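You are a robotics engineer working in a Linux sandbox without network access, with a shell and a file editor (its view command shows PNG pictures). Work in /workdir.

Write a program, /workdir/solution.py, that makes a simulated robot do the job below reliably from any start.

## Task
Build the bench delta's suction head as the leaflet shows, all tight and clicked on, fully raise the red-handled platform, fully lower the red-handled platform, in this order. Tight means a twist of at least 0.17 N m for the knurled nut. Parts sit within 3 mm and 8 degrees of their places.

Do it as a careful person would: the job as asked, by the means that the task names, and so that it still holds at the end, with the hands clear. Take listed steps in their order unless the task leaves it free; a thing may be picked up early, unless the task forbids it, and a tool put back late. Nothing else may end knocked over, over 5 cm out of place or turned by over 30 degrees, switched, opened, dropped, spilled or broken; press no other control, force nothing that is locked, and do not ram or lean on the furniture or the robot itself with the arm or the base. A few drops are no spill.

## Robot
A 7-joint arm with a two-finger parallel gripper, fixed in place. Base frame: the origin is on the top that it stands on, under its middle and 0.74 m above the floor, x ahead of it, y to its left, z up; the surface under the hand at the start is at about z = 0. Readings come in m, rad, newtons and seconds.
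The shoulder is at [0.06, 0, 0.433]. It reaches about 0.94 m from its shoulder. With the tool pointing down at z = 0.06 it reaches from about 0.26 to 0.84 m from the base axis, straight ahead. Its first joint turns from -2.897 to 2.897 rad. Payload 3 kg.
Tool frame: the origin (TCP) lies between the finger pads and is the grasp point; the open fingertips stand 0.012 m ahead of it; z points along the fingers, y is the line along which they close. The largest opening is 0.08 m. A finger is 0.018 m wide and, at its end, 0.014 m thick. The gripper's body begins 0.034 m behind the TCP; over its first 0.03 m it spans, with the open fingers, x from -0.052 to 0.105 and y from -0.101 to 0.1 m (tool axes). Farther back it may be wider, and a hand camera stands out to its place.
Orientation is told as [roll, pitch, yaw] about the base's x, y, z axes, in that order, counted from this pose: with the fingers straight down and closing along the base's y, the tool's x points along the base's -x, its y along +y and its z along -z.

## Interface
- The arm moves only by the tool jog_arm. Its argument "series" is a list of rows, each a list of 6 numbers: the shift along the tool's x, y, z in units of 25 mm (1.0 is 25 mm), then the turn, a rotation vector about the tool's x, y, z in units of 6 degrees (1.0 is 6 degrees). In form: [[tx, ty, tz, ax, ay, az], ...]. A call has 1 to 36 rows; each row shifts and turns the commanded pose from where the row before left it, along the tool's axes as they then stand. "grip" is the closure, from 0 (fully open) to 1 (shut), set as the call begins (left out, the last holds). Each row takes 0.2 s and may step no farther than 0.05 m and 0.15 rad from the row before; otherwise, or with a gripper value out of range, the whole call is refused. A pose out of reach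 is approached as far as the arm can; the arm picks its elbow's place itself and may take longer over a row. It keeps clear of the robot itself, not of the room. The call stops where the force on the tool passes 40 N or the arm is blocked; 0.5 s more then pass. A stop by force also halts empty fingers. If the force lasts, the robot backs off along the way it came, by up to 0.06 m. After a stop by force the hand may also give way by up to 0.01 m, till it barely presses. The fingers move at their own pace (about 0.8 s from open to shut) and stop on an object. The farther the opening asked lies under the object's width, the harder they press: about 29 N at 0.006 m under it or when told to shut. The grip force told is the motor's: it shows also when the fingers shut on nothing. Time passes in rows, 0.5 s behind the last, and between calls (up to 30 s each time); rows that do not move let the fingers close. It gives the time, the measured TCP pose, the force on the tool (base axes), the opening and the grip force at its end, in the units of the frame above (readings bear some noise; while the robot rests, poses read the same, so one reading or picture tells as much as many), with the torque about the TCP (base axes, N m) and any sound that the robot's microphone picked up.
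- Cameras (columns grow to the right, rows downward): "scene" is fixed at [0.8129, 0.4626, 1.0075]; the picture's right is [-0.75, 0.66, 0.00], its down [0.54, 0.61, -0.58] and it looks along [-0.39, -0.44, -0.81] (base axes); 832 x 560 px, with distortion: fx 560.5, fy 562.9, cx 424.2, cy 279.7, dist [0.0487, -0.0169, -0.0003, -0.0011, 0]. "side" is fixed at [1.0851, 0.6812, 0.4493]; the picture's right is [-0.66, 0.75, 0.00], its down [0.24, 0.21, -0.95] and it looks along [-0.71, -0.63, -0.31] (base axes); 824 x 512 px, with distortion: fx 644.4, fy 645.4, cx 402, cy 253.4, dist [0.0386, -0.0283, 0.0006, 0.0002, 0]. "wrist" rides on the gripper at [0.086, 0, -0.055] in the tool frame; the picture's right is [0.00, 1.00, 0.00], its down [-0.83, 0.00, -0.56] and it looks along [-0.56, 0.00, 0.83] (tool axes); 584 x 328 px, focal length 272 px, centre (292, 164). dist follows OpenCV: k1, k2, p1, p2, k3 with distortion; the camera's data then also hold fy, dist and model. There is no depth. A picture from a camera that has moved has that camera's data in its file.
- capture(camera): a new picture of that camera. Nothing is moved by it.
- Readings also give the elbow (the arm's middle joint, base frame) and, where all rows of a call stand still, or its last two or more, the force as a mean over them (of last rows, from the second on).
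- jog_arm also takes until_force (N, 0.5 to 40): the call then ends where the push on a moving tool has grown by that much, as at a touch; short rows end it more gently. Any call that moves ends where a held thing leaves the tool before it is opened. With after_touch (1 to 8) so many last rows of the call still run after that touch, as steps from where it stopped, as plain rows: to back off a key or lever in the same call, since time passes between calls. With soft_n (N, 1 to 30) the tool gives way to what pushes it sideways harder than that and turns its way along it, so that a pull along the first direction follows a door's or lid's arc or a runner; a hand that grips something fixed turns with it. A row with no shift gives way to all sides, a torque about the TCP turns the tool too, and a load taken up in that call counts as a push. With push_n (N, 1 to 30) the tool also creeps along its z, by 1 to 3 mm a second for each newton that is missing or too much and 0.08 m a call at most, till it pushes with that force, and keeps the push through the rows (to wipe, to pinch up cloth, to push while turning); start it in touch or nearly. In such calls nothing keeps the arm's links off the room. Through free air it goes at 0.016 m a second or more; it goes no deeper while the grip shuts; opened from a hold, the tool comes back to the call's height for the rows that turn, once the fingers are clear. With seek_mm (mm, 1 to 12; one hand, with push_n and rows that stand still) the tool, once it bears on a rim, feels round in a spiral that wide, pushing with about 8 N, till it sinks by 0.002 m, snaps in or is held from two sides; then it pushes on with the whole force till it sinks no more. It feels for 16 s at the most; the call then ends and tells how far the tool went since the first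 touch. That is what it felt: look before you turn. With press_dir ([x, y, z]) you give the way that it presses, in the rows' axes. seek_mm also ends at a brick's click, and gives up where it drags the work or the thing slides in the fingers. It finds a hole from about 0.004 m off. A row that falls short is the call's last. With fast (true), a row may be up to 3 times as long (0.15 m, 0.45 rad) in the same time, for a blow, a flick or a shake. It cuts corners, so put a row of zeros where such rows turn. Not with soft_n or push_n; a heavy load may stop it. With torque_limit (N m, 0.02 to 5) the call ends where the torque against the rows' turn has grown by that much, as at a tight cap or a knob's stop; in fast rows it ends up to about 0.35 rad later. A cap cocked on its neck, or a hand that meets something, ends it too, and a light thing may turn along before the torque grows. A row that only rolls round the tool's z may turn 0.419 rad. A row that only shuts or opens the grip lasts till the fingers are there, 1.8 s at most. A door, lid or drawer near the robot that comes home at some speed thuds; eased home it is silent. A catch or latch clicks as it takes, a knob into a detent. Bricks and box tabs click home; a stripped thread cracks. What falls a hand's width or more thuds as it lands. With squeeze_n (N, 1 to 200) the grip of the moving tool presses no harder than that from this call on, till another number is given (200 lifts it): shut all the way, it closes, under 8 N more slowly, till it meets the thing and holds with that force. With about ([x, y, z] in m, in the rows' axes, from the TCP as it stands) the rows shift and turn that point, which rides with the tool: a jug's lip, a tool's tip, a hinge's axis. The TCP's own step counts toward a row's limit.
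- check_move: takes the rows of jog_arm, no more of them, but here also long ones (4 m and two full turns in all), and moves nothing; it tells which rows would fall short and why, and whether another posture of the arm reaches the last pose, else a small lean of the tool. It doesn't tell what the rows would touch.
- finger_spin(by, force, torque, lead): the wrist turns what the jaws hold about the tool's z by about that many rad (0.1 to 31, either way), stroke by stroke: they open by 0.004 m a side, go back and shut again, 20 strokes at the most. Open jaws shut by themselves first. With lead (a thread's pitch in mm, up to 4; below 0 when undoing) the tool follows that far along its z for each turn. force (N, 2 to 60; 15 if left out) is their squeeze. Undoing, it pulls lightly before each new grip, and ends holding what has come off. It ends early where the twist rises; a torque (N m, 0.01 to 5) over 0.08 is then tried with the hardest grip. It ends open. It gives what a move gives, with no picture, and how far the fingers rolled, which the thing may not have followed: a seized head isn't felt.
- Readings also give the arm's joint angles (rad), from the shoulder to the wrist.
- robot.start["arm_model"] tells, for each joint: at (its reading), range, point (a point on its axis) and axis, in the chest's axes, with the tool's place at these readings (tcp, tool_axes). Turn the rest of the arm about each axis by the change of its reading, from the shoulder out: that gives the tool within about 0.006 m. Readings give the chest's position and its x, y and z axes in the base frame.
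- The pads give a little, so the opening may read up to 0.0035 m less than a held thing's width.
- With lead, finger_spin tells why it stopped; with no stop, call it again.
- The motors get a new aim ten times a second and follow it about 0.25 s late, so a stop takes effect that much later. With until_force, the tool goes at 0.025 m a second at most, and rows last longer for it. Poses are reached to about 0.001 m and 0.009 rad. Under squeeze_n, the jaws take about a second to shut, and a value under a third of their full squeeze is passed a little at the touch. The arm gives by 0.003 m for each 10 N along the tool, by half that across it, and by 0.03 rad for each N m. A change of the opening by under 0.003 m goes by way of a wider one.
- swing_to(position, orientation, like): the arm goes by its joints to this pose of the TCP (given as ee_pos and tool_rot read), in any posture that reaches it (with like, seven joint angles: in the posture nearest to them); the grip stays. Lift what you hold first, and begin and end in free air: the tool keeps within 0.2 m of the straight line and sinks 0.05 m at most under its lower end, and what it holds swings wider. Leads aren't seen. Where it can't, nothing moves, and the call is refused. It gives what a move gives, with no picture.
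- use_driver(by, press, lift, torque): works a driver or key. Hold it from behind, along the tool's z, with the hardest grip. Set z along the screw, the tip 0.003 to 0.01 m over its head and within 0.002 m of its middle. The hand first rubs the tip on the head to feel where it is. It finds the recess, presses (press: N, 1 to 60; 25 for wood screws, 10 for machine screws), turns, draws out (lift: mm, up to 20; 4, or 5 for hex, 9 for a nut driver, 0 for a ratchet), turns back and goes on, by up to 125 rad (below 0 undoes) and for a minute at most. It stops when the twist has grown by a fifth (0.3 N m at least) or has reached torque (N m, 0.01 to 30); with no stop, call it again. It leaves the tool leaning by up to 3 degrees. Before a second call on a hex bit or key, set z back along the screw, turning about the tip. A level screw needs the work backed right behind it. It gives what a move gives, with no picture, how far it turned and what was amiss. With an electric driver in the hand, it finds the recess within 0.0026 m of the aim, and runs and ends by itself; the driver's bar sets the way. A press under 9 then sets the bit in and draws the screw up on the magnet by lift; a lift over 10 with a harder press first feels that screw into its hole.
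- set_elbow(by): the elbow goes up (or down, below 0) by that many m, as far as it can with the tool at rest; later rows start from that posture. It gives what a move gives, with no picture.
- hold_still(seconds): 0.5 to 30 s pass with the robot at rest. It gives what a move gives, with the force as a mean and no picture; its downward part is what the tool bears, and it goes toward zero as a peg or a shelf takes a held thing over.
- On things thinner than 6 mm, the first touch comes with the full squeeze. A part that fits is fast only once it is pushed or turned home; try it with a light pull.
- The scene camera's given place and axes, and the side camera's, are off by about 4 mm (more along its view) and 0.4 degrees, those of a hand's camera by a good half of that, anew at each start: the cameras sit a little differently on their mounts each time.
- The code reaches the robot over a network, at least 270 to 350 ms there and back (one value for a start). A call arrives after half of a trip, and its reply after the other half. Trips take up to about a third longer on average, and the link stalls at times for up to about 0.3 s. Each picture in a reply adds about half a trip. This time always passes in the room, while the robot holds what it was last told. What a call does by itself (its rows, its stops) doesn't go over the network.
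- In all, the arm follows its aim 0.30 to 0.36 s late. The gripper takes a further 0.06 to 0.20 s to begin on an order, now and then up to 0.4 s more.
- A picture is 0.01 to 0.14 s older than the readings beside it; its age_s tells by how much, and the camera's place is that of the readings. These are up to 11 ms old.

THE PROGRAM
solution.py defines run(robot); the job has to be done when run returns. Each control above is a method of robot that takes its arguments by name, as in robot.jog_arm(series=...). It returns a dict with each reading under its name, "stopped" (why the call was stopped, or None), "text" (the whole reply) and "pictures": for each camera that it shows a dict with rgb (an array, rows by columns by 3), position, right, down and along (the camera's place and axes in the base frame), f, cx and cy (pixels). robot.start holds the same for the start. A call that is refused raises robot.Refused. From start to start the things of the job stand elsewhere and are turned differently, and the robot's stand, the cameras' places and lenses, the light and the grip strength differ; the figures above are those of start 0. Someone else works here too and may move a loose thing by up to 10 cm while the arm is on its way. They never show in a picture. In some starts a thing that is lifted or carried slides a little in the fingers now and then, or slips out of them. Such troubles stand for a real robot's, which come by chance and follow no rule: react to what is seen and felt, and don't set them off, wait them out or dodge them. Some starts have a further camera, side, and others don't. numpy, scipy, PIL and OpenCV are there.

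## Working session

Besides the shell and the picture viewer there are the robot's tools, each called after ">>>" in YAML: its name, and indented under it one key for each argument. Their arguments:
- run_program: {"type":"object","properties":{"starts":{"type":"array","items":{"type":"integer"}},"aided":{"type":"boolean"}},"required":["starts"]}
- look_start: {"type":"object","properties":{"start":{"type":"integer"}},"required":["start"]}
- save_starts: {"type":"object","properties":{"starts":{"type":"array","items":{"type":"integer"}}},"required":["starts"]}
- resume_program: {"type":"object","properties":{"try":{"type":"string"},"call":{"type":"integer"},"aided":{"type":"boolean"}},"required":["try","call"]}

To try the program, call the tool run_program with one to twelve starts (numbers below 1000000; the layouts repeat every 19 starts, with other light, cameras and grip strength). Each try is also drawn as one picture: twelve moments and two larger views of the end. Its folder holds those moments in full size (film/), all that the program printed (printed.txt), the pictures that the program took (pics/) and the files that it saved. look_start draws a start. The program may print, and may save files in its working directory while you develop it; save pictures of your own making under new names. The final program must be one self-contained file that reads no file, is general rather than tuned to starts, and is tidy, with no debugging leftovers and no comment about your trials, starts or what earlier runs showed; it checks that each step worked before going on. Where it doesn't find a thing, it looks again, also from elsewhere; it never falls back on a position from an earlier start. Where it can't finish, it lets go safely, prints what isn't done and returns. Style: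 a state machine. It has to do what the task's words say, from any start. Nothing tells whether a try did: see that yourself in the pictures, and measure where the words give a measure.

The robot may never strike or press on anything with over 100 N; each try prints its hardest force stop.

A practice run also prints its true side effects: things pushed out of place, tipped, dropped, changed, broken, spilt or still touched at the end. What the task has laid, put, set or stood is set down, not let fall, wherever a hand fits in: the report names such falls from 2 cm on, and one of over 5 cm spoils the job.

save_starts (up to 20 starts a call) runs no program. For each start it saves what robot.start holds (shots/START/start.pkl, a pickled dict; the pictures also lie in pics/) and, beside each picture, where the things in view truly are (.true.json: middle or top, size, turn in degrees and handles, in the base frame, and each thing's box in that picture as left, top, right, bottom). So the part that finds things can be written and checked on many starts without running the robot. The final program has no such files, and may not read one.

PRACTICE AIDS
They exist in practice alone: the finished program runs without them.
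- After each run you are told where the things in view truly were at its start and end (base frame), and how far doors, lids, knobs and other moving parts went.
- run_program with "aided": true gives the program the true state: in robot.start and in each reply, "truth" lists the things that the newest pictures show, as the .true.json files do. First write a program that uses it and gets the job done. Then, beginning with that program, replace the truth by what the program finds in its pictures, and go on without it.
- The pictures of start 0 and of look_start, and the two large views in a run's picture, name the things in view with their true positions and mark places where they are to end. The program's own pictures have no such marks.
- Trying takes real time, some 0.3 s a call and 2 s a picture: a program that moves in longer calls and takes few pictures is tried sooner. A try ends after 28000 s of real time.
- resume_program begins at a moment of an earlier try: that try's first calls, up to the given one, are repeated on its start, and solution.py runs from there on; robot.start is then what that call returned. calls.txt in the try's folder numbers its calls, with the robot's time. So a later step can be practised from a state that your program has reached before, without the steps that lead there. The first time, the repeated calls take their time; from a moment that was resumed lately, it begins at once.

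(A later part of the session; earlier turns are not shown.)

>>> run_program:
  starts: [161,177,148,149,150,151,152,154,155,156,157,159]

```text
start 161: the program ran to its end; ended at 1930 s after 528 calls; force stops 0; side effects: none; picture: runs/032_start161/film.png
truly, at the start (base frame, m): bench delta middle [0.26, -0.185, 0.035], turned 90.0 degrees; star gasket middle [0.327, -0.431, 0.023], turned 103.0 degrees; star manifold middle [0.195, -0.461, 0.026], turned 103.0 degrees; brass filter middle [0.284, 0.203, 0.007], turned -8.0 degrees; brass filter middle [0.454, -0.192, 0.007], turned -3.0 degrees; brass filter middle [0.354, 0.144, 0.015], turned 0.0 degrees; blue ejector middle [0.416, 0.077, 0.015], turned -104.0 degrees; knurled nut middle [0.154, 0.235, 0.007], turned 94.0 degrees; knurled nut middle [0.478, 0.011, 0.007], turned -11.0 degrees; knurled nut middle [0.441, -0.133, 0.007], turned 33.0 degrees; knurled nut middle [0.282, 0.099, 0.015], turned -177.0 degrees; small suction cup middle [0.24, 0.124, 0.022], turned -5.0 degrees; small suction cup middle [0.259, 0.023, 0.022], turned -87.0 degrees; small suction cup middle [0.317, 0.027, 0.022], turned 37.0 degrees; white muffler middle [0.391, 0.247, 0.011], turned -138.0 degrees; red-handled platform middle [0.273, -0.185, 0.137], slid to 0.0001 (shut 0.0, open 0.06)
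truly, at the end (base frame, m): bench delta middle [0.26, -0.185, 0.035], turned 90.0 degrees; star gasket middle [0.267, -0.174, 0.14], turned -30.0 degrees; star manifold middle [0.248, -0.185, 0.149], turned 90.0 degrees; brass filter middle [0.207, -0.184, 0.162], turned 98.0 degrees; brass filter middle [0.286, -0.231, 0.162], turned 85.0 degrees; brass filter middle [0.286, -0.14, 0.162], turned -123.0 degrees; blue ejector middle [0.261, -0.185, 0.162], turned 104.0 degrees; knurled nut middle [0.286, -0.14, 0.175], turned -25.0 degrees; knurled nut middle [0.286, -0.23, 0.175], turned 7.0 degrees; knurled nut middle [0.26, -0.185, 0.175], turned 86.0 degrees; knurled nut middle [0.208, -0.185, 0.175], turned 110.0 degrees; small suction cup middle [0.286, -0.14, 0.201], turned -50.0 degrees; small suction cup middle [0.208, -0.185, 0.201], turned 154.0 degrees; small suction cup middle [0.286, -0.23, 0.201], turned 98.0 degrees; white muffler middle [0.26, -0.185, 0.198], turned 25.0 degrees; red-handled platform middle [0.273, -0.185, 0.137], slid to -0.0 (shut 0.0, open 0.06)
truly, parts that move: red-handled platform slides from 0 (shut) to 60 (open) mm: 0.1 at the start, -0 to 59.9 on the way, -0 at the end
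rt 1688 The job is done.

start 177: the program ran to its end; ended at 4169 s after 1597 calls; force stops 2, the hardest at 49 N; side effects: head board a tipped; head board a on the floor; picture: runs/032_start177/film.png
truly, at the start (base frame, m): bench delta middle [0.45, 0.366, 0.035], turned 79.0 degrees; star gasket middle [0.692, 0.396, 0.023], turned 174.0 degrees; star manifold middle [0.763, 0.246, 0.014], turned -133.0 degrees; brass filter middle [0.036, 0.359, 0.007], turned -178.0 degrees; brass filter middle [0.187, 0.474, 0.007], turned 114.0 degrees; brass filter middle [0.029, 0.395, 0.007], turned -165.0 degrees; blue ejector middle [0.25, 0.365, 0.015], turned 102.0 degrees; knurled nut middle [0.185, 0.233, 0.015], turned -103.0 degrees; knurled nut middle [0.258, 0.304, 0.015], turned -17.0 degrees; knurled nut middle [0.273, 0.466, 0.011], turned 123.0 degrees; knurled nut middle [0.129, 0.455, 0.015], turned -130.0 degrees; small suction cup middle [0.136, 0.266, 0.022], turned 113.0 degrees; small suction cup middle [0.203, 0.418, 0.022], turned -60.0 degrees; small suction cup middle [0.035, 0.267, 0.014], turned 138.0 degrees; white muffler middle [0.233, 0.196, 0.008], turned 5.0 degrees; red-handled platform middle [0.463, 0.363, 0.137], slid to 0.0004 (shut 0.0, open 0.06)
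truly, at the end (base frame, m): bench delta middle [0.448, 0.367, 0.035], turned 79.0 degrees; star gasket middle [0.456, 0.377, 0.14], turned -41.0 degrees; star manifold middle [0.452, 0.354, 0.149], turned -161.0 degrees; brass filter middle [0.465, 0.318, 0.162], turned 170.0 degrees; brass filter middle [0.483, 0.406, 0.162], turned 74.0 degrees; brass filter middle [0.397, 0.377, 0.162], turned -162.0 degrees; blue ejector middle [0.448, 0.367, 0.162], turned 105.0 degrees; knurled nut middle [0.482, 0.406, 0.175], turned -90.0 degrees; knurled nut middle [0.448, 0.367, 0.175], turned -133.0 degrees; knurled nut middle [0.465, 0.318, 0.175], turned 131.0 degrees; knurled nut middle [0.397, 0.377, 0.175], turned 177.0 degrees; small suction cup middle [0.465, 0.318, 0.201], turned 57.0 degrees; small suction cup middle [0.397, 0.377, 0.201], turned -70.0 degrees; small suction cup middle [0.482, 0.406, 0.201], turned 54.0 degrees; white muffler middle [0.448, 0.367, 0.198], turned -4.0 degrees; red-handled platform middle [0.461, 0.364, 0.137], slid to -0.0 (shut 0.0, open 0.06)
truly, parts that move: red-handled platform slides from 0 (shut) to 60 (open) mm: 0.4 at the start, 0 to 60 on the way, -0 at the end
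rt 2936 The job is done.

start 148: the program ran to its end; ended at 1931 s after 595 calls; force stops 0; side effects: none; picture: runs/032_start148/film.png
truly, at the start (base frame, m): bench delta middle [0.31, -0.185, 0.035], turned 90.0 degrees; star gasket middle [0.378, -0.452, 0.023], turned 96.0 degrees; star manifold middle [0.26, -0.542, 0.014], turned 8.0 degrees; brass filter middle [0.431, 0.045, 0.015], turned -22.0 degrees; brass filter middle [0.172, 0.142, 0.007], turned 13.0 degrees; brass filter middle [0.189, 0.238, 0.007], turned 161.0 degrees; blue ejector middle [0.364, 0.166, 0.015], turned 3.0 degrees; knurled nut middle [0.504, 0.079, 0.007], turned 79.0 degrees; knurled nut middle [0.507, 0.175, 0.007], turned -179.0 degrees; knurled nut middle [0.493, 0.017, 0.007], turned 134.0 degrees; knurled nut middle [0.277, 0.155, 0.015], turned 86.0 degrees; small suction cup middle [0.296, 0.018, 0.022], turned -158.0 degrees; small suction cup middle [0.371, 0.031, 0.022], turned -164.0 degrees; small suction cup middle [0.463, -0.097, 0.014], turned 105.0 degrees; white muffler middle [0.432, 0.207, 0.011], turned 97.0 degrees; red-handled platform middle [0.323, -0.185, 0.137], slid to 0.0001 (shut 0.0, open 0.06)
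truly, at the end (base frame, m): bench delta middle [0.31, -0.185, 0.035], turned 90.0 degrees; star gasket middle [0.298, -0.184, 0.141], turned 90.0 degrees; star manifold middle [0.317, -0.196, 0.149], turned -150.0 degrees; brass filter middle [0.336, -0.139, 0.162], turned -82.0 degrees; brass filter middle [0.336, -0.229, 0.162], turned 5.0 degrees; brass filter middle [0.258, -0.184, 0.162], turned 162.0 degrees; blue ejector middle [0.31, -0.185, 0.162], turned -28.0 degrees; knurled nut middle [0.258, -0.185, 0.175], turned -145.0 degrees; knurled nut middle [0.336, -0.23, 0.175], turned 148.0 degrees; knurled nut middle [0.336, -0.14, 0.175], turned 163.0 degrees; knurled nut middle [0.31, -0.185, 0.175], turned 149.0 degrees; small suction cup middle [0.336, -0.14, 0.201], turned 63.0 degrees; small suction cup middle [0.258, -0.185, 0.201], turned -118.0 degrees; small suction cup middle [0.336, -0.23, 0.201], turned -148.0 degrees; white muffler middle [0.31, -0.185, 0.198], turned 97.0 degrees; red-handled platform middle [0.323, -0.185, 0.137], slid to 0.0 (shut 0.0, open 0.06)
truly, parts that move: red-handled platform slides from 0 (shut) to 60 (open) mm: 0.1 at the start, 0 to 60 on the way, 0 at the end
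rt 1779 The job is done.

start 149: the program ran to its end; ended at 1847 s after 509 calls; force stops 0; side effects: none; picture: runs/032_start149/film.png
truly, at the start (base frame, m): bench delta middle [0.456, 0.053, 0.035], turned 135.0 degrees; star gasket middle [0.703, -0.093, 0.023], turned 135.0 degrees; star manifold middle [0.607, -0.188, 0.026], turned 135.0 degrees; brass filter middle [0.255, 0.415, 0.007], turned -80.0 degrees; brass filter middle [0.39, 0.335, 0.015], turned 101.0 degrees; brass filter middle [0.196, 0.167, 0.011], turned -140.0 degrees; blue ejector middle [0.445, 0.348, 0.007], turned 46.0 degrees; knurled nut middle [0.51, 0.223, 0.007], turned -144.0 degrees; knurled nut middle [0.3, 0.247, 0.015], turned 31.0 degrees; knurled nut middle [0.32, 0.344, 0.015], turned -84.0 degrees; knurled nut middle [0.355, 0.263, 0.015], turned -151.0 degrees; small suction cup middle [0.225, 0.321, 0.022], turned 50.0 degrees; small suction cup middle [0.138, 0.377, 0.014], turned 73.0 degrees; small suction cup middle [0.176, 0.271, 0.022], turned -49.0 degrees; white muffler middle [0.349, 0.393, 0.011], turned 30.0 degrees; red-handled platform middle [0.465, 0.063, 0.137], slid to 0.0001 (shut 0.0, open 0.06)
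truly, at the end (base frame, m): bench delta middle [0.456, 0.053, 0.035], turned 135.0 degrees; star gasket middle [0.453, 0.067, 0.14], turned 15.0 degrees; star manifold middle [0.453, 0.066, 0.149], turned 15.0 degrees; brass filter middle [0.507, 0.04, 0.162], turned -66.0 degrees; brass filter middle [0.444, 0.103, 0.162], turned 159.0 degrees; brass filter middle [0.42, 0.017, 0.162], turned 172.0 degrees; blue ejector middle [0.456, 0.053, 0.162], turned 46.0 degrees; knurled nut middle [0.456, 0.053, 0.175], turned -82.0 degrees; knurled nut middle [0.419, 0.017, 0.175], turned 27.0 degrees; knurled nut middle [0.506, 0.04, 0.175], turned -178.0 degrees; knurled nut middle [0.443, 0.104, 0.175], turned 158.0 degrees; small suction cup middle [0.443, 0.104, 0.201], turned 64.0 degrees; small suction cup middle [0.506, 0.04, 0.201], turned 44.0 degrees; small suction cup middle [0.419, 0.017, 0.201], turned -140.0 degrees; white muffler middle [0.456, 0.053, 0.198], turned -46.0 degrees; red-handled platform middle [0.466, 0.063, 0.137], slid to -0.0 (shut 0.0, open 0.06)
truly, parts that move: red-handled platform slides from 0 (shut) to 60 (open) mm: 0.1 at the start, 0 to 60 on the way, -0 at the end
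rt 1653 The job is done.

start 150: the program ran to its end; ended at 1599 s after 484 calls; force stops 0; side effects: none; picture: runs/032_start150/film.png
truly, at the start (base frame, m): bench delta middle [0.053, -0.385, 0.035], turned 45.0 degrees; star gasket middle [-0.084, -0.615, 0.023], turned 62.0 degrees; star manifold middle [-0.203, -0.55, 0.026], turned 62.0 degrees; brass filter middle [0.247, -0.405, 0.007], turned -124.0 degrees; brass filter middle [0.24, -0.458, 0.007], turned -157.0 degrees; brass filter middle [0.364, -0.117, 0.007], turned -81.0 degrees; blue ejector middle [0.267, -0.025, 0.007], turned 33.0 degrees; knurled nut middle [0.303, -0.398, 0.007], turned -150.0 degrees; knurled nut middle [0.356, -0.223, 0.015], turned 88.0 degrees; knurled nut middle [0.227, -0.308, 0.015], turned -66.0 degrees; knurled nut middle [0.412, -0.311, 0.007], turned -143.0 degrees; small suction cup middle [0.211, -0.179, 0.022], turned -114.0 degrees; small suction cup middle [0.468, -0.221, 0.014], turned -130.0 degrees; small suction cup middle [0.246, -0.249, 0.022], turned 75.0 degrees; white muffler middle [0.41, -0.145, 0.011], turned -156.0 degrees; red-handled platform middle [0.062, -0.395, 0.137], slid to 0.0001 (shut 0.0, open 0.06)
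truly, at the end (base frame, m): bench delta middle [0.053, -0.385, 0.035], turned 45.0 degrees; star gasket middle [0.049, -0.398, 0.14], turned 165.0 degrees; star manifold middle [0.05, -0.398, 0.149], turned 165.0 degrees; brass filter middle [0.039, -0.435, 0.162], turned -78.0 degrees; brass filter middle [0.017, -0.349, 0.162], turned -53.0 degrees; brass filter middle [0.104, -0.371, 0.162], turned -96.0 degrees; blue ejector middle [0.054, -0.385, 0.162], turned 153.0 degrees; knurled nut middle [0.053, -0.385, 0.175], turned 111.0 degrees; knurled nut middle [0.04, -0.435, 0.175], turned -75.0 degrees; knurled nut middle [0.016, -0.348, 0.175], turned -54.0 degrees; knurled nut middle [0.103, -0.372, 0.175], turned 94.0 degrees; small suction cup middle [0.016, -0.348, 0.201], turned 64.0 degrees; small suction cup middle [0.04, -0.435, 0.201], turned -174.0 degrees; small suction cup middle [0.103, -0.372, 0.201], turned 74.0 degrees; white muffler middle [0.053, -0.385, 0.198], turned 174.0 degrees; red-handled platform middle [0.062, -0.394, 0.137], slid to -0.0 (shut 0.0, open 0.06)
truly, parts that move: red-handled platform slides from 0 (shut) to 60 (open) mm: 0.1 at the start, 0 to 60 on the way, -0 at the end
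rt 1612 The job is done.

start 151: the program ran to its end; ended at 2753 s after 904 calls; force stops 0; side effects: none; picture: runs/032_start151/film.png
truly, at the start (base frame, m): bench delta middle [0.36, -0.185, 0.035], turned 90.0 degrees; star gasket middle [0.431, -0.473, 0.023], turned 85.0 degrees; star manifold middle [0.296, -0.461, 0.026], turned 85.0 degrees; brass filter middle [0.374, 0.08, 0.015], turned -146.0 degrees; brass filter middle [0.412, 0.085, 0.015], turned 136.0 degrees; brass filter middle [0.55, 0.042, 0.007], turned 78.0 degrees; blue ejector middle [0.369, 0.12, 0.015], turned 84.0 degrees; knurled nut middle [0.491, 0.18, 0.01], turned 168.0 degrees; knurled nut middle [0.558, 0.091, 0.007], turned -154.0 degrees; knurled nut middle [0.519, -0.158, 0.007], turned 102.0 degrees; knurled nut middle [0.533, -0.099, 0.007], turned -124.0 degrees; small suction cup middle [0.415, 0.257, 0.014], turned -141.0 degrees; small suction cup middle [0.528, 0.239, 0.014], turned -104.0 degrees; small suction cup middle [0.334, 0.234, 0.014], turned 148.0 degrees; white muffler middle [0.436, 0.132, 0.019], turned 21.0 degrees; red-handled platform middle [0.373, -0.185, 0.137], slid to 0.0001 (shut 0.0, open 0.06)
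truly, at the end (base frame, m): bench delta middle [0.36, -0.185, 0.035], turned 90.0 degrees; star gasket middle [0.367, -0.173, 0.141], turned -30.0 degrees; star manifold middle [0.366, -0.173, 0.149], turned -30.0 degrees; brass filter middle [0.387, -0.14, 0.162], turned -113.0 degrees; brass filter middle [0.309, -0.184, 0.162], turned 51.0 degrees; brass filter middle [0.386, -0.23, 0.162], turned 91.0 degrees; blue ejector middle [0.36, -0.185, 0.162], turned 22.0 degrees; knurled nut middle [0.308, -0.185, 0.175], turned 91.0 degrees; knurled nut middle [0.36, -0.185, 0.175], turned -152.0 degrees; knurled nut middle [0.145, -0.283, 0.009], turned 92.0 degrees; knurled nut middle [0.386, -0.14, 0.175], turned -38.0 degrees; small suction cup middle [0.415, 0.257, 0.014], turned -141.0 degrees; small suction cup middle [0.528, 0.239, 0.014], turned -104.0 degrees; small suction cup middle [0.334, 0.234, 0.014], turned 148.0 degrees; white muffler middle [0.436, 0.132, 0.019], turned 21.0 degrees; red-handled platform middle [0.373, -0.185, 0.137], slid to -0.0 (shut 0.0, open 0.06)
truly, parts that move: red-handled platform slides from 0 (shut) to 60 (open) mm: 0.1 at the start, -0 to 4 on the way, -0 at the end
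rt 2089 Not done: mount a nut, mount a muffler, mount a cup, mount a cup, mount a cup, raise the platform, lower the platform

start 152: the program ran to its end; ended at 1755 s after 488 calls; force stops 1, the hardest at 40 N; side effects: none; picture: runs/032_start152/film.png
truly, at the start (base frame, m): bench delta middle [0.36, -0.085, 0.035], turned 90.0 degrees; star gasket middle [0.449, -0.375, 0.023], turned 89.0 degrees; star manifold middle [0.314, -0.412, 0.014], turned 68.0 degrees; brass filter middle [0.284, 0.16, 0.015], turned 33.0 degrees; brass filter middle [0.338, 0.284, 0.007], turned -101.0 degrees; brass filter middle [0.273, 0.264, 0.015], turned -37.0 degrees; blue ejector middle [0.19, 0.319, 0.007], turned -118.0 degrees; knurled nut middle [0.504, 0.017, 0.007], turned -147.0 degrees; knurled nut middle [0.544, 0.333, 0.007], turned -57.0 degrees; knurled nut middle [0.267, 0.203, 0.015], turned 126.0 degrees; knurled nut middle [0.543, 0.172, 0.007], turned -101.0 degrees; small suction cup middle [0.546, 0.257, 0.014], turned 3.0 degrees; small suction cup middle [0.394, 0.167, 0.022], turned 32.0 degrees; small suction cup middle [0.349, 0.334, 0.014], turned -5.0 degrees; white muffler middle [0.501, 0.161, 0.019], turned 149.0 degrees; red-handled platform middle [0.373, -0.085, 0.137], slid to 0.0001 (shut 0.0, open 0.06)
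truly, at the end (base frame, m): bench delta middle [0.36, -0.085, 0.035], turned 90.0 degrees; star gasket middle [0.348, -0.085, 0.14], turned 90.0 degrees; star manifold middle [0.366, -0.096, 0.149], turned -150.0 degrees; brass filter middle [0.386, -0.129, 0.162], turned 170.0 degrees; brass filter middle [0.308, -0.086, 0.162], turned -27.0 degrees; brass filter middle [0.387, -0.04, 0.162], turned -25.0 degrees; blue ejector middle [0.36, -0.084, 0.162], turned -119.0 degrees; knurled nut middle [0.36, -0.085, 0.175], turned -115.0 degrees; knurled nut middle [0.386, -0.13, 0.175], turned -96.0 degrees; knurled nut middle [0.386, -0.04, 0.175], turned 29.0 degrees; knurled nut middle [0.308, -0.085, 0.175], turned 50.0 degrees; small suction cup middle [0.386, -0.04, 0.201], turned 31.0 degrees; small suction cup middle [0.308, -0.085, 0.201], turned 167.0 degrees; small suction cup middle [0.386, -0.13, 0.201], turned -17.0 degrees; white muffler middle [0.36, -0.085, 0.198], turned 135.0 degrees; red-handled platform middle [0.374, -0.085, 0.137], slid to -0.0 (shut 0.0, open 0.06)
truly, parts that move: red-handled platform slides from 0 (shut) to 60 (open) mm: 0.1 at the start, 0 to 59.5 on the way, -0 at the end
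rt 1629 The job is done.

start 154: the program ran to its end; ended at 1856 s after 629 calls; force stops 0; side effects: none; picture: runs/032_start154/film.png
truly, at the start (base frame, m): bench delta middle [0.31, -0.185, 0.035], turned 90.0 degrees; star gasket middle [0.387, -0.482, 0.023], turned 80.0 degrees; star manifold middle [0.254, -0.458, 0.026], turned 80.0 degrees; brass filter middle [0.24, 0.238, 0.007], turned 46.0 degrees; brass filter middle [0.24, 0.178, 0.008], turned -15.0 degrees; brass filter middle [0.464, -0.088, 0.007], turned 146.0 degrees; blue ejector middle [0.435, -0.018, 0.015], turned -14.0 degrees; knurled nut middle [0.265, 0.007, 0.015], turned -28.0 degrees; knurled nut middle [0.212, 0.0, 0.015], turned -171.0 degrees; knurled nut middle [0.319, 0.219, 0.007], turned 107.0 degrees; knurled nut middle [0.496, -0.029, 0.007], turned 8.0 degrees; small suction cup middle [0.354, 0.094, 0.022], turned -84.0 degrees; small suction cup middle [0.377, 0.215, 0.014], turned -124.0 degrees; small suction cup middle [0.342, 0.028, 0.022], turned 154.0 degrees; white muffler middle [0.431, 0.178, 0.011], turned 36.0 degrees; red-handled platform middle [0.323, -0.185, 0.137], slid to 0.0001 (shut 0.0, open 0.06)
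truly, at the end (base frame, m): bench delta middle [0.31, -0.185, 0.035], turned 90.0 degrees; star gasket middle [0.297, -0.185, 0.141], turned 90.0 degrees; star manifold middle [0.316, -0.174, 0.149], turned -30.0 degrees; brass filter middle [0.257, -0.185, 0.162], turned 103.0 degrees; brass filter middle [0.336, -0.23, 0.162], turned -47.0 degrees; brass filter middle [0.336, -0.139, 0.162], turned -92.0 degrees; blue ejector middle [0.31, -0.185, 0.162], turned 91.0 degrees; knurled nut middle [0.258, -0.185, 0.175], turned -98.0 degrees; knurled nut middle [0.336, -0.23, 0.175], turned 61.0 degrees; knurled nut middle [0.336, -0.14, 0.175], turned 121.0 degrees; knurled nut middle [0.31, -0.185, 0.175], turned 14.0 degrees; small suction cup middle [0.258, -0.185, 0.201], turned -9.0 degrees; small suction cup middle [0.336, -0.14, 0.201], turned -111.0 degrees; small suction cup middle [0.336, -0.23, 0.201], turned 153.0 degrees; white muffler middle [0.31, -0.185, 0.198], turned 21.0 degrees; red-handled platform middle [0.323, -0.185, 0.137], slid to 0.0 (shut 0.0, open 0.06)
truly, parts that move: red-handled platform slides from 0 (shut) to 60 (open) mm: 0.1 at the start, -0 to 60 on the way, 0 at the end
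rt 1686 The job is done.

start 155: the program ran to its end; ended at 1694 s after 472 calls; force stops 0; side effects: none; picture: runs/032_start155/film.png
truly, at the start (base frame, m): bench delta middle [0.459, -0.231, 0.035], turned 10.0 degrees; star gasket middle [0.427, -0.49, 0.023], turned 95.0 degrees; star manifold middle [0.307, -0.565, 0.014], turned -83.0 degrees; brass filter middle [0.282, -0.048, 0.015], turned -142.0 degrees; brass filter middle [0.503, 0.171, 0.007], turned -179.0 degrees; brass filter middle [0.5, 0.052, 0.015], turned 3.0 degrees; blue ejector middle [0.31, 0.11, 0.015], turned -136.0 degrees; knurled nut middle [0.419, -0.02, 0.015], turned 153.0 degrees; knurled nut middle [0.27, -0.146, 0.007], turned 43.0 degrees; knurled nut middle [0.36, -0.035, 0.015], turned -90.0 degrees; knurled nut middle [0.551, 0.004, 0.007], turned 82.0 degrees; small suction cup middle [0.313, 0.217, 0.014], turned 59.0 degrees; small suction cup middle [0.456, 0.188, 0.014], turned -156.0 degrees; small suction cup middle [0.487, -0.049, 0.022], turned 105.0 degrees; white muffler middle [0.465, 0.13, 0.011], turned -26.0 degrees; red-handled platform middle [0.461, -0.244, 0.137], slid to 0.0004 (shut 0.0, open 0.06)
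truly, at the end (base frame, m): bench delta middle [0.459, -0.231, 0.035], turned 9.0 degrees; star gasket middle [0.449, -0.24, 0.14], turned 130.0 degrees; star manifold middle [0.471, -0.235, 0.149], turned -110.0 degrees; brass filter middle [0.419, -0.264, 0.162], turned 47.0 degrees; brass filter middle [0.451, -0.18, 0.162], turned 158.0 degrees; brass filter middle [0.508, -0.249, 0.162], turned 11.0 degrees; blue ejector middle [0.459, -0.231, 0.162], turned 158.0 degrees; knurled nut middle [0.45, -0.18, 0.175], turned -148.0 degrees; knurled nut middle [0.508, -0.249, 0.175], turned 83.0 degrees; knurled nut middle [0.419, -0.264, 0.175], turned -113.0 degrees; knurled nut middle [0.459, -0.231, 0.175], turned 60.0 degrees; small suction cup middle [0.45, -0.18, 0.201], turned 23.0 degrees; small suction cup middle [0.508, -0.249, 0.201], turned -160.0 degrees; small suction cup middle [0.419, -0.264, 0.201], turned 99.0 degrees; white muffler middle [0.459, -0.231, 0.198], turned -122.0 degrees; red-handled platform middle [0.461, -0.244, 0.137], slid to -0.0 (shut 0.0, open 0.06)
truly, parts that move: red-handled platform slides from 0 (shut) to 60 (open) mm: 0.4 at the start, -0 to 60 on the way, -0 at the end
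rt 1642 The job is done.

start 156: the program ran to its end; ended at 294 s after 150 calls; force stops 0; side effects: none; picture: runs/032_start156/film.png
truly, at the start (base frame, m): bench delta middle [0.36, -0.085, 0.035], turned 90.0 degrees; star gasket middle [0.427, -0.354, 0.023], turned 83.0 degrees; star manifold middle [0.293, -0.337, 0.026], turned 83.0 degrees; brass filter middle [0.516, -0.018, 0.007], turned -55.0 degrees; brass filter middle [0.568, 0.023, 0.007], turned -166.0 degrees; brass filter middle [0.523, 0.101, 0.007], turned 127.0 degrees; blue ejector middle [0.541, 0.152, 0.007], turned -7.0 degrees; knurled nut middle [0.477, 0.199, 0.015], turned -97.0 degrees; knurled nut middle [0.5, 0.32, 0.007], turned 36.0 degrees; knurled nut middle [0.378, 0.166, 0.015], turned 77.0 degrees; knurled nut middle [0.258, 0.214, 0.015], turned 104.0 degrees; small suction cup middle [0.363, 0.309, 0.014], turned 172.0 degrees; small suction cup middle [0.183, 0.208, 0.014], turned 173.0 degrees; small suction cup middle [0.402, 0.219, 0.022], turned 114.0 degrees; white muffler middle [0.54, 0.256, 0.011], turned 5.0 degrees; red-handled platform middle [0.373, -0.085, 0.137], slid to 0.0001 (shut 0.0, open 0.06)
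truly, at the end (base frame, m): bench delta middle [0.36, -0.085, 0.035], turned 90.0 degrees; star gasket middle [0.347, -0.084, 0.141], turned 90.0 degrees; star manifold middle [0.325, -0.364, 0.039], turned 35.0 degrees; brass filter middle [0.516, -0.018, 0.007], turned -55.0 degrees; brass filter middle [0.568, 0.023, 0.007], turned -166.0 degrees; brass filter middle [0.523, 0.101, 0.007], turned 127.0 degrees; blue ejector middle [0.541, 0.152, 0.007], turned -7.0 degrees; knurled nut middle [0.477, 0.199, 0.015], turned -97.0 degrees; knurled nut middle [0.5, 0.32, 0.007], turned 36.0 degrees; knurled nut middle [0.378, 0.166, 0.015], turned 77.0 degrees; knurled nut middle [0.258, 0.214, 0.015], turned 104.0 degrees; small suction cup middle [0.363, 0.309, 0.014], turned 172.0 degrees; small suction cup middle [0.183, 0.208, 0.014], turned 173.0 degrees; small suction cup middle [0.402, 0.219, 0.022], turned 114.0 degrees; white muffler middle [0.54, 0.256, 0.011], turned 5.0 degrees; red-handled platform middle [0.373, -0.085, 0.137], slid to 0.0 (shut 0.0, open 0.06)
truly, parts that move: red-handled platform slides from 0 (shut) to 60 (open) mm: 0.1 at the start, 0 to 0.1 on the way, 0 at the end
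rt 179 Not done: mount a manifold, mount a ejector, mount a filter, mount a filter, mount a filter, mount a nut, mount a nut, mount a nut, mount a nut, mount

start 157: the program ran to its end; ended at 1834 s after 567 calls; force stops 0; side effects: none; picture: runs/032_start157/film.png
truly, at the start (base frame, m): bench delta middle [0.456, 0.053, 0.035], turned 135.0 degrees; star gasket middle [0.712, -0.051, 0.023], turned 144.0 degrees; star manifold middle [0.633, -0.16, 0.026], turned 144.0 degrees; brass filter middle [0.22, 0.355, 0.007], turned 40.0 degrees; brass filter middle [0.225, 0.124, 0.008], turned -49.0 degrees; brass filter middle [0.21, 0.46, 0.007], turned 78.0 degrees; blue ejector middle [0.392, 0.398, 0.007], turned 152.0 degrees; knurled nut middle [0.502, 0.264, 0.007], turned -19.0 degrees; knurled nut middle [0.312, 0.152, 0.015], turned 68.0 degrees; knurled nut middle [0.317, 0.335, 0.015], turned -76.0 degrees; knurled nut middle [0.42, 0.354, 0.007], turned -166.0 degrees; small suction cup middle [0.355, 0.221, 0.022], turned -1.0 degrees; small suction cup middle [0.243, 0.248, 0.022], turned 128.0 degrees; small suction cup middle [0.24, 0.369, 0.013], turned -136.0 degrees; white muffler middle [0.201, 0.288, 0.019], turned -38.0 degrees; red-handled platform middle [0.465, 0.063, 0.137], slid to 0.0001 (shut 0.0, open 0.06)
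truly, at the end (base frame, m): bench delta middle [0.456, 0.054, 0.035], turned 135.0 degrees; star gasket middle [0.453, 0.066, 0.141], turned 15.0 degrees; star manifold middle [0.468, 0.05, 0.149], turned -105.0 degrees; brass filter middle [0.443, 0.104, 0.162], turned 8.0 degrees; brass filter middle [0.506, 0.04, 0.162], turned 5.0 degrees; brass filter middle [0.419, 0.016, 0.162], turned 91.0 degrees; blue ejector middle [0.456, 0.053, 0.162], turned 64.0 degrees; knurled nut middle [0.442, 0.104, 0.175], turned 36.0 degrees; knurled nut middle [0.506, 0.04, 0.175], turned 63.0 degrees; knurled nut middle [0.419, 0.017, 0.175], turned -89.0 degrees; knurled nut middle [0.456, 0.054, 0.175], turned 173.0 degrees; small suction cup middle [0.442, 0.104, 0.201], turned -106.0 degrees; small suction cup middle [0.506, 0.04, 0.201], turned 67.0 degrees; small suction cup middle [0.419, 0.017, 0.201], turned 148.0 degrees; white muffler middle [0.456, 0.054, 0.198], turned 6.0 degrees; red-handled platform middle [0.465, 0.063, 0.137], slid to 0.0 (shut 0.0, open 0.06)
truly, parts that move: red-handled platform slides from 0 (shut) to 60 (open) mm: 0.1 at the start, 0 to 60 on the way, 0 at the end
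rt 1646 The job is done.

start 159: the program ran to its end; ended at 1689 s after 497 calls; force stops 0; side effects: none; picture: runs/032_start159/film.png
truly, at the start (base frame, m): bench delta middle [0.315, 0.195, 0.035], turned 135.0 degrees; star gasket middle [0.587, 0.07, 0.023], turned 130.0 degrees; star manifold middle [0.483, -0.017, 0.026], turned 130.0 degrees; brass filter middle [0.008, 0.34, 0.008], turned 129.0 degrees; brass filter middle [0.138, 0.354, 0.015], turned 134.0 degrees; brass filter middle [0.385, 0.368, 0.007], turned -171.0 degrees; blue ejector middle [0.046, 0.539, 0.007], turned 16.0 degrees; knurled nut middle [0.342, 0.43, 0.007], turned -133.0 degrees; knurled nut middle [0.228, 0.547, 0.007], turned 111.0 degrees; knurled nut middle [0.194, 0.432, 0.015], turned -19.0 degrees; knurled nut middle [0.157, 0.585, 0.007], turned 1.0 degrees; small suction cup middle [-0.001, 0.474, 0.014], turned -90.0 degrees; small suction cup middle [0.075, 0.589, 0.014], turned -174.0 degrees; small suction cup middle [0.113, 0.307, 0.022], turned -107.0 degrees; white muffler middle [0.247, 0.494, 0.011], turned -157.0 degrees; red-handled platform middle [0.324, 0.204, 0.137], slid to 0.0001 (shut 0.0, open 0.06)
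truly, at the end (base frame, m): bench delta middle [0.314, 0.195, 0.035], turned 135.0 degrees; star gasket middle [0.31, 0.207, 0.14], turned 15.0 degrees; star manifold middle [0.305, 0.185, 0.149], turned 135.0 degrees; brass filter middle [0.277, 0.157, 0.162], turned 113.0 degrees; brass filter middle [0.301, 0.245, 0.162], turned 80.0 degrees; brass filter middle [0.365, 0.18, 0.162], turned -51.0 degrees; blue ejector middle [0.314, 0.195, 0.162], turned 31.0 degrees; knurled nut middle [0.314, 0.195, 0.175], turned -42.0 degrees; knurled nut middle [0.278, 0.158, 0.175], turned 2.0 degrees; knurled nut middle [0.301, 0.245, 0.175], turned 8.0 degrees; knurled nut middle [0.365, 0.181, 0.175], turned -19.0 degrees; small suction cup middle [0.301, 0.245, 0.201], turned -90.0 degrees; small suction cup middle [0.365, 0.181, 0.201], turned 169.0 degrees; small suction cup middle [0.278, 0.158, 0.201], turned 128.0 degrees; white muffler middle [0.314, 0.195, 0.198], turned 143.0 degrees; red-handled platform middle [0.324, 0.204, 0.137], slid to -0.0 (shut 0.0, open 0.06)
truly, parts that move: red-handled platform slides from 0 (shut) to 60 (open) mm: 0.1 at the start, 0 to 59.7 on the way, -0 at the end
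rt 1542 The job is done.
```

```bash
cd /workdir; grep -v REFUSED runs/032_start156/log.txt | cut -c1-200 | head -70
```

```text
>> SURVEY [('gasket', 3)] t 0.0 call 0
>> MEASURE [('gasket', 3)] t 29.9 call 15
calibrated 0.84 [ 0.3599 -0.085   0.1376] -0.1
>> SETTLE [('gasket', 3)] t 57.7 call 25
>> FETCH [('gasket', 3)] t 57.7 call 25
examine gasket 1 [(0.89, array([ 0.4396, -0.3556,  0.0224]), 0)]
examine gasket 2 [(0.88, array([ 0.4395, -0.3557,  0.022 ]), 0)]
>> PICK [('gasket', 3)] t 65.7 call 29
hover 0.86 [-0.2  0.1  0. ] 1.0
grasp lean 0 opening 0.012 tips 0.019 lack 0.0
>> MOUNT [('gasket', 3)] t 81.7 call 38
in hand [0.68 0.61] [(array([ 0.3, -0.1,  0. ]), 0.3), (array([ 0.3, -0.2,  0. ]), 0.5)]
platform [0.77 0.69] [array([ 0. , -0.2,  0. ]), array([ 0. , -0.2,  0. ])]
  mount sunk 2.5 of 42.8 aside [ 0.9 -0.2] False [-1.3, -0.4, -1.0]
  mount sunk 2.5 of 42.8 aside [ 0.9 -0.2] False [-1.3, -0.4, -1.0]
   #46 jog_arm {'push_n': 8, 'seek_mm': 4} stopped in row 3: it sank and bears again, or is held from two sides; the commanded pose i  [0.3734, -0.0613, 0.1508] [-1.1, 0.1, 1.3] 0.0195
  mount sunk 55.6 of 42.8 aside [0.1 0.6] False [-1.1, 0.1, 1.3]
>> CHECK [('gasket', 3)] t 108.5 call 48
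over seat [0.69 0.67 0.65 0.39 0.39 0.32 0.29 0.26 0.22] -0.2
>> FETCH [('manifold', 3)] t 108.5 call 49
examine manifold 1 [(0.85, array([ 0.3056, -0.3392,  0.0253]), 0)]
examine manifold 2 [(0.85, array([ 0.3055, -0.3391,  0.0254]), 0)]
>> PICK [('manifold', 3)] t 116.8 call 53
hover 0.82 [0.  0.2 0. ] 1.0
grasp lean 0 opening 0.012 tips 0.0239 lack 0.0
PICK: the part slipped out of the fingers
>> SEARCH [('manifold', 3)] t 133.2 call 63
   #64 jog_arm {'until_force': 15} stopped in row 1: the held thing left the tool; the commanded pose is now the measured one  [0.3228, -0.3171, 0.0604] [0.1, -0.6, -0.2] 0.0002
>> FETCH [('manifold', 3)] t 148.7 call 74
examine manifold 1 [(0.91, array([ 0.3091, -0.3358,  0.0271]), 13)]
examine manifold 2 [(0.29, array([ 0.3091, -0.3359,  0.023 ]), 10)]
>> FETCH [('manifold', 3)] t 155.4 call 78
>> SEARCH [('manifold', 3)] t 155.4 call 78
>> FETCH [('manifold', 3)] t 212.1 call 106
examine manifold 1 [(0.12, array([ 0.3461, -0.3628,  0.0214]), 5)]
>> FETCH [('manifold', 3)] t 214.6 call 108
>> SEARCH [('manifold', 3)] t 214.6 call 108
>> FETCH [('manifold', 3)] t 279.9 call 146
examine manifold 1 [(0.13, array([ 0.3371, -0.3696,  0.0115]), 0)]
>> FETCH [('manifold', 3)] t 282.7 call 148
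>> SEARCH [('manifold', 3)] t 282.7 call 148
>> GIVE_UP [('manifold', 3)] t 282.7 call 148
>> PARK [('manifold', 3)] t 282.7 call 148
Not done: mount a manifold, mount a ejector, mount a filter, mount a filter, mount a filter, mount a nut, mount a nut, mount a nut, mount a nut, mount a muffler, mount a cup, mount a cup, mount a cup,
```

```bash
cd /workdir; grep -v REFUSED runs/032_start177/log.txt | cut -c1-220 | head -90
```

```text
>> SURVEY [('gasket', 3)] t 0.0 call 0
>> MEASURE [('gasket', 3)] t 25.9 call 13
calibrated 0.85 [0.4504 0.366  0.1377] -11.1
>> SETTLE [('gasket', 3)] t 51.6 call 23
>> FETCH [('gasket', 3)] t 51.6 call 23
examine gasket 1 [(0.92, array([0.694 , 0.4088, 0.022 ]), 0)]
examine gasket 2 [(0.87, array([0.6938, 0.4088, 0.022 ]), 0)]
>> PICK [('gasket', 3)] t 60.5 call 27
hover 0.81 [-0.1 -0.1  0. ] 1.0
grasp lean 0 opening 0.012 tips 0.019 lack 0.0
>> MOUNT [('gasket', 3)] t 87.1 call 40
in hand [0.38 0.32] [(array([-0.7, -0.2,  0.9]), 0.9), (array([-0.8, -0.2,  1. ]), 1.0)]
platform [0.69 0.6 ] [array([-0.1,  0.1, -0. ]), array([-0.1,  0.1, -0.1])]
  mount sunk 57.6 of 44.3 aside [-0.3  0.6] False [0.8, 0.6, 0.3]
  mount sunk 57.6 of 44.3 aside [-0.3  0.6] False [0.8, 0.6, 0.3]
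  mount sunk 57.6 of 44.3 aside [-0.3  0.6] False [0.8, 0.6, 0.3]
>> CHECK [('gasket', 3)] t 117.5 call 53
over seat [0.66 0.66 0.47 0.45 0.44 0.28 0.27 0.26 0.25] -0.6
>> FETCH [('manifold', 3)] t 117.5 call 54
examine manifold 1 [(0.89, array([0.7544, 0.2545, 0.0134]), 0)]
examine manifold 2 [(0.88, array([0.7544, 0.2545, 0.0134]), 0)]
>> PICK [('manifold', 3)] t 126.0 call 59
hover 0.81 [0.1 0.1 0. ] 1.0
grasp lean 0 opening 0.012 tips 0.0119 lack 0.0
>> MOUNT [('manifold', 3)] t 144.1 call 69
in hand [0.63 0.57] [(array([-0.7,  0.1, -0.1]), 0.3), (array([-0.8,  0.1, -0. ]), 0.5)]
platform [0.73 0.64] [array([-0. ,  0.1,  0. ]), array([-0. ,  0.1, -0. ])]
  mount sunk 53.2 of 48.3 aside [ 0.1 -0.2] False [-0.8, -0.2, 1.2]
  mount sunk 53.2 of 48.3 aside [ 0.1 -0.2] False [-0.8, -0.2, 1.2]
  mount sunk 53.2 of 48.3 aside [ 0.1 -0.2] False [-0.8, -0.2, 1.2]
>> CHECK [('manifold', 3)] t 169.2 call 80
over seat [0.66 0.65 0.39 0.31 0.24 0.27 0.26 0.27 0.27] -0.6
>> FETCH [('ejector', 3)] t 169.2 call 81
examine ejector 1 [(0.88, array([0.2504, 0.3654, 0.0119]), 0)]
examine ejector 2 [(0.86, array([0.2507, 0.3648, 0.0151]), 0)]
>> PICK [('ejector', 3)] t 177.0 call 86
hover 0.86 [-0.3  0.1  0. ] 1.0
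grasp lean 0 opening 0.012 tips 0.0101 lack 0.0
>> MOUNT [('ejector', 3)] t 193.7 call 96
in hand [0.84 0.76] [(array([-0.3, -0.1, -0.2]), 0.3), (array([-0.4, -0.1, -0.1]), 0.2)]
platform [0.78 0.71] [array([ 0.1, -0. ,  0. ]), array([ 0.1, -0. ,  0. ])]
  mount sunk 40.9 of 41.0 aside [ 0.3 -0.1] False [-0.7, 0.6, 1.3]
  mount sunk 40.9 of 41.0 aside [ 0.3 -0.1] False [-0.7, 0.6, 1.3]
  mount sunk 40.9 of 41.0 aside [ 0.3 -0.1] False [-0.7, 0.6, 1.3]
>> CHECK [('ejector', 3)] t 216.2 call 106
over seat [0.63 0.63 0.6  0.42 0.38 0.32 0.29 0.31 0.33] 0.5
>> FETCH [('filter', 0)] t 216.2 call 107
examine filter 1 [(0.92, array([0.1874, 0.4747, 0.0038]), 0)]
examine filter 2 [(0.9, array([0.1873, 0.4742, 0.0064]), 0)]
>> PICK [('filter', 0)] t 224.4 call 112
hover 0.9 [-0. -0.  0.] 1.0
grasp lean 0 opening 0.012 tips 0.0087 lack 0.0
>> MOUNT [('filter', 0)] t 240.2 call 121
in hand [0.93 0.85] [(array([-0.6, -0.1, -0.7]), 0.2), (array([-0.5, -0.1, -0.8]), 0.8)]
platform [0.77 0.69] [array([-0.2,  0.1,  0.1]), array([-0.2,  0.1,  0.1])]
  mount sunk 40.7 of 41.0 aside [ 0.8 -0.3] False [-0.2, -0.8, 0.1]
  mount sunk 40.7 of 41.0 aside [ 0.8 -0.3] False [-0.2, -0.8, 0.1]
  mount sunk 40.7 of 41.0 aside [ 0.8 -0.3] False [-0.2, -0.8, 0.1]
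>> CHECK [('filter', 0)] t 263.1 call 132
over seat [0.7  0.7  0.41 0.31 0.26 0.2  0.16 0.19 0.2 ] 0.0
>> FETCH [('filter', 1)] t 263.1 call 133
examine filter 1 [(0.94, array([0.0295, 0.3949, 0.0052]), 0)]
examine filter 2 [(0.93, array([0.0295, 0.3949, 0.0064]), 0)]
>> PICK [('filter', 1)] t 270.6 call 137
hover 0.94 [0.2 0.2 0. ] 1.0
grasp lean 0 opening 0.012 tips 0.0014 lack 0.0
>> MOUNT [('filter', 1)] t 290.0 call 147
in hand [0.87 0.81] [(array([-0.1, -0.1, -0.4]), 0.3), (array([-0.1, -0.1, -0.4]), 0.9)]
platform [0.75 0.67] [array([ 0.1, -0.2, -0.1]), array([ 0.1, -0.2, -0.1])]
  mount sunk 40.8 of 41.0 aside [0.  0.1] False [1.8, 0.9, 0.7]
  mount sunk 40.8 of 41.0 aside [0.  0.1] False [1.8, 0.9, 0.7]
  mount sunk 40.8 of 41.0 aside [0.  0.1] False [1.8, 0.9, 0.7]
>> CHECK [('filter', 1)] t 313.4 call 158
over seat [0.7  0.67 0.51 0.38 0.3  0.24 0.24 0.21 0.21] -0.3
>> FETCH [('filter', 2)] t 313.4 call 159
examine filter 1 [(0.92, array([0.0361, 0.3597, 0.0049]), 0)]
examine filter 2 [(0.92, array([0.0361, 0.3596, 0.0064]), 0)]
>> PICK [('filter', 2)] t 320.7 call 163
hover 0.93 [ 0.7 -0.1  0. ] 1.0
grasp lean 0 opening 0.012 tips 0.0014 lack 0.0
>> MOUNT [('filter', 2)] t 341.6 call 173
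in hand [0.87 0.84] [(array([ 0.1, -0.1, -0.3]), 0.4), (array([ 0.1, -0.1, -0.4]), 1.5)]
platform [0.82 0.74] [array([0.1, 0.1, 0. ]), array([0.1, 0.1, 0. ])]
  mount sunk 41.0 of 41.0 aside [ 0.8 -0.2] False [-1.0, 0.2, 0.3]
  mount sunk 41.0 of 41.0 aside [ 0.8 -0.2] False [-1.0, 0.2, 0.3]
  mount sunk 41.0 of 41.0 aside [ 0.8 -0.2] False [-1.0, 0.2, 0.3]
>> CHECK [('filter', 2)] t 366.0 call 184
over seat [0.7  0.71 0.59 0.43 0.38 0.3  0.27 0.21 0.21] 0.9
>> FETCH [('nut', 3)] t 366.0 call 185
examine nut 1 [(0.96, array([0.2592, 0.3064, 0.0106]), 17)]
```

```bash
cd /workdir; grep -v REFUSED runs/032_start151/log.txt | awk '/FETCH \[\(.nut., 2/{f=1} f' | grep -v "^>> FETCH" | cut -c1-200 | head -90
```

```text
examine nut 1 [(0.29, array([0.4842, 0.1318, 0.0096]), 43)]
examine nut 1 [(0.13, array([0.3979, 0.0847, 0.0196]), 85)]
examine nut 1 [(0.43, array([ 0.239 , -0.443 ,  0.0193]), 87)]
examine nut 2 [(0.22, array([ 0.2391, -0.44  ,  0.0093]), 77)]
examine nut 1 [(0.36, array([ 0.2324, -0.5199,  0.0196]), 77)]
examine nut 1 [(0.5, array([ 0.4442, -0.4765,  0.0169]), 19)]
examine nut 2 [(0.43, array([ 0.4446, -0.4748,  0.0186]), 35)]
examine nut 3 [(0.46, array([ 0.4433, -0.475 ,  0.0162]), 15)]
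examine nut 4 [(0.41, array([ 0.4443, -0.4737,  0.0171]), 29)]
examine nut 1 [(0.05, array([0.5558, 0.2366, 0.0141]), 33)]
examine nut 1 [(0.36, array([0.4647, 0.4214, 0.0159]), 80)]
examine nut 1 [(0.22, array([0.4157, 0.0134, 0.0097]), 45)]
examine nut 1 [(0.4, array([0.3384, 0.4633, 0.0195]), 79)]
examine nut 2 [(0.22, array([0.3448, 0.4609, 0.0214]), 81)]
examine nut 1 [(0.5, array([ 0.3112, -0.4631,  0.0183]), 20)]
examine nut 2 [(0.44, array([ 0.3112, -0.4618,  0.0158]), 33)]
examine nut 3 [(0.43, array([ 0.31  , -0.461 ,  0.0169]), 30)]
examine nut 4 [(0.41, array([ 0.31  , -0.4609,  0.0166]), 29)]
examine nut 1 [(0.28, array([ 0.34  , -0.3908,  0.0197]), 85)]
examine nut 1 [(0.45, array([ 0.2389, -0.445 ,  0.0196]), 89)]
examine nut 2 [(0.28, array([ 0.238 , -0.4534,  0.0177]), 89)]
examine nut 1 [(0.12, array([0.4117, 0.2676, 0.0173]), 23)]
examine nut 1 [(0.15, array([0.4612, 0.0917, 0.0196]), 82)]
examine nut 1 [(0.28, array([0.4819, 0.0716, 0.0197]), 82)]
examine nut 1 [(0.12, array([0.5261, 0.2475, 0.0194]), 74)]
examine nut 1 [(0.2, array([0.3896, 0.0195, 0.0156]), 81)]
>> SEARCH [('nut', 2)] t 1756.9 call 454
examine nut 1 [(0.39, array([0.4356, 0.129 , 0.0183]), 35)]
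examine nut 1 [(0.43, array([ 0.4165, -0.093 ,  0.0112]), 69)]
examine nut 2 [(0.32, array([ 0.4193, -0.1021,  0.019 ]), 77)]
examine nut 1 [(0.19, array([ 0.1684, -0.6578,  0.0197]), 80)]
examine nut 1 [(0.82, array([ 0.1464, -0.2826,  0.0053]), 17)]
examine nut 2 [(0.9, array([ 0.1449, -0.2833,  0.0092]), 22)]
examine nut 3 [(0.88, array([ 0.145 , -0.2833,  0.0091]), 21)]
examine nut 4 [(0.86, array([ 0.1449, -0.2833,  0.0091]), 22)]
>> PICK [('nut', 2)] t 1815.9 call 478
PICK: the hand can't get at the nut
examine nut 1 [(0.48, array([0.4284, 0.4207, 0.0195]), 82)]
examine nut 2 [(0.28, array([0.4199, 0.4235, 0.0074]), 70)]
examine nut 1 [(0.27, array([0.4155, 0.4756, 0.0114]), 80)]
examine nut 1 [(0.37, array([-0.2033,  0.4237,  0.0156]), 91)]
examine nut 1 [(0.47, array([-0.0825,  0.4227,  0.0152]), 89)]
examine nut 2 [(0.38, array([-0.0842,  0.4232,  0.0078]), 85)]
examine nut 1 [(0.19, array([-0.1329,  0.4378,  0.0109]), 33)]
examine nut 1 [(0.45, array([0.0058, 0.419 , 0.0191]), 84)]
examine nut 2 [(0.3, array([-0.0066,  0.4205,  0.0097]), 86)]
examine nut 1 [(0.43, array([0.0048, 0.4192, 0.0154]), 84)]
examine nut 2 [(0.23, array([-0.0007,  0.4216,  0.011 ]), 88)]
examine nut 1 [(0.51, array([-0.0806,  0.4223,  0.0113]), 84)]
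examine nut 2 [(0.46, array([-0.0816,  0.4225,  0.0103]), 84)]
examine nut 3 [(0.29, array([-0.0799,  0.4224,  0.0116]), 83)]
examine nut 1 [(0.39, array([ 0.4097, -0.2822,  0.0198]), 81)]
examine nut 1 [(0.26, array([ 0.43  , -0.2752,  0.0152]), 79)]
examine nut 1 [(0.17, array([0.579 , 0.2771, 0.0158]), 82)]
examine nut 1 [(0.1, array([0.3972, 0.4163, 0.0192]), 87)]
examine nut 1 [(0.48, array([0.4774, 0.4342, 0.0117]), 81)]
examine nut 2 [(0.27, array([0.4778, 0.4345, 0.0135]), 81)]
examine nut 1 [(0.95, array([ 0.1448, -0.283 ,  0.01  ]), 23)]
examine nut 2 [(0.92, array([ 0.1451, -0.2833,  0.009 ]), 22)]
examine nut 3 [(0.88, array([ 0.145 , -0.2832,  0.0089]), 22)]
examine nut 4 [(0.87, array([ 0.1451, -0.2833,  0.009 ]), 22)]
>> PICK [('nut', 2)] t 1940.2 call 534
PICK: the hand can't get at the nut
examine nut 1 [(0.4, array([0.368 , 0.4185, 0.0151]), 84)]
examine nut 2 [(0.32, array([0.3618, 0.4186, 0.015 ]), 83)]
examine nut 1 [(0.48, array([0.2446, 0.4184, 0.0154]), 80)]
examine nut 2 [(0.34, array([0.2513, 0.4188, 0.0119]), 80)]
examine nut 1 [(0.37, array([0.4631, 0.4189, 0.0155]), 91)]
>> SEARCH [('nut', 2)] t 1971.4 call 546
examine nut 1 [(0.51, array([0.436 , 0.1336, 0.0143]), 25)]
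examine nut 2 [(0.44, array([0.4356, 0.1335, 0.0159]), 26)]
examine nut 3 [(0.4, array([0.4353, 0.1328, 0.0166]), 21)]
examine nut 1 [(0.4, array([0.4352, 0.1287, 0.0182]), 36)]
examine nut 1 [(0.51, array([ 0.3116, -0.4622,  0.0161]), 20)]
examine nut 2 [(0.46, array([ 0.309 , -0.4615,  0.0154]), 15)]
examine nut 3 [(0.43, array([ 0.3089, -0.4618,  0.0162]), 17)]
examine nut 4 [(0.41, array([ 0.309 , -0.4608,  0.0145]), 0)]
examine nut 1 [(0.38, array([-0.1998,  0.4252,  0.0189]), 84)]
examine nut 1 [(0.52, array([ 0.4457, -0.4767,  0.0146]), 18)]
examine nut 2 [(0.43, array([ 0.4453, -0.4742,  0.0164]), 34)]
examine nut 3 [(0.41, array([ 0.4443, -0.4739,  0.0175]), 30)]
examine nut 4 [(0.39, array([ 0.4433, -0.474 ,  0.0147]), 0)]
examine nut 1 [(0.13, array([ 0.2498, -0.1523,  0.016 ]), 83)]
examine nut 1 [(0.25, array([ 0.3417, -0.3904,  0.0197]), 90)]
examine nut 1 [(0.12, array([0.5247, 0.2509, 0.012 ]), 87)]
examine nut 1 [(0.4, array([0.4648, 0.4208, 0.0196]), 81)]
examine nut 2 [(0.26, array([0.4739, 0.4182, 0.0181]), 72)]
examine nut 1 [(0.13, array([0.4133, 0.2688, 0.0161]), 86)]
examine nut 1 [(0.09, array([0.4217, 0.258 , 0.0199]), 69)]
examine nut 1 [(0.38, array([0.4635, 0.4218, 0.0196]), 75)]
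```

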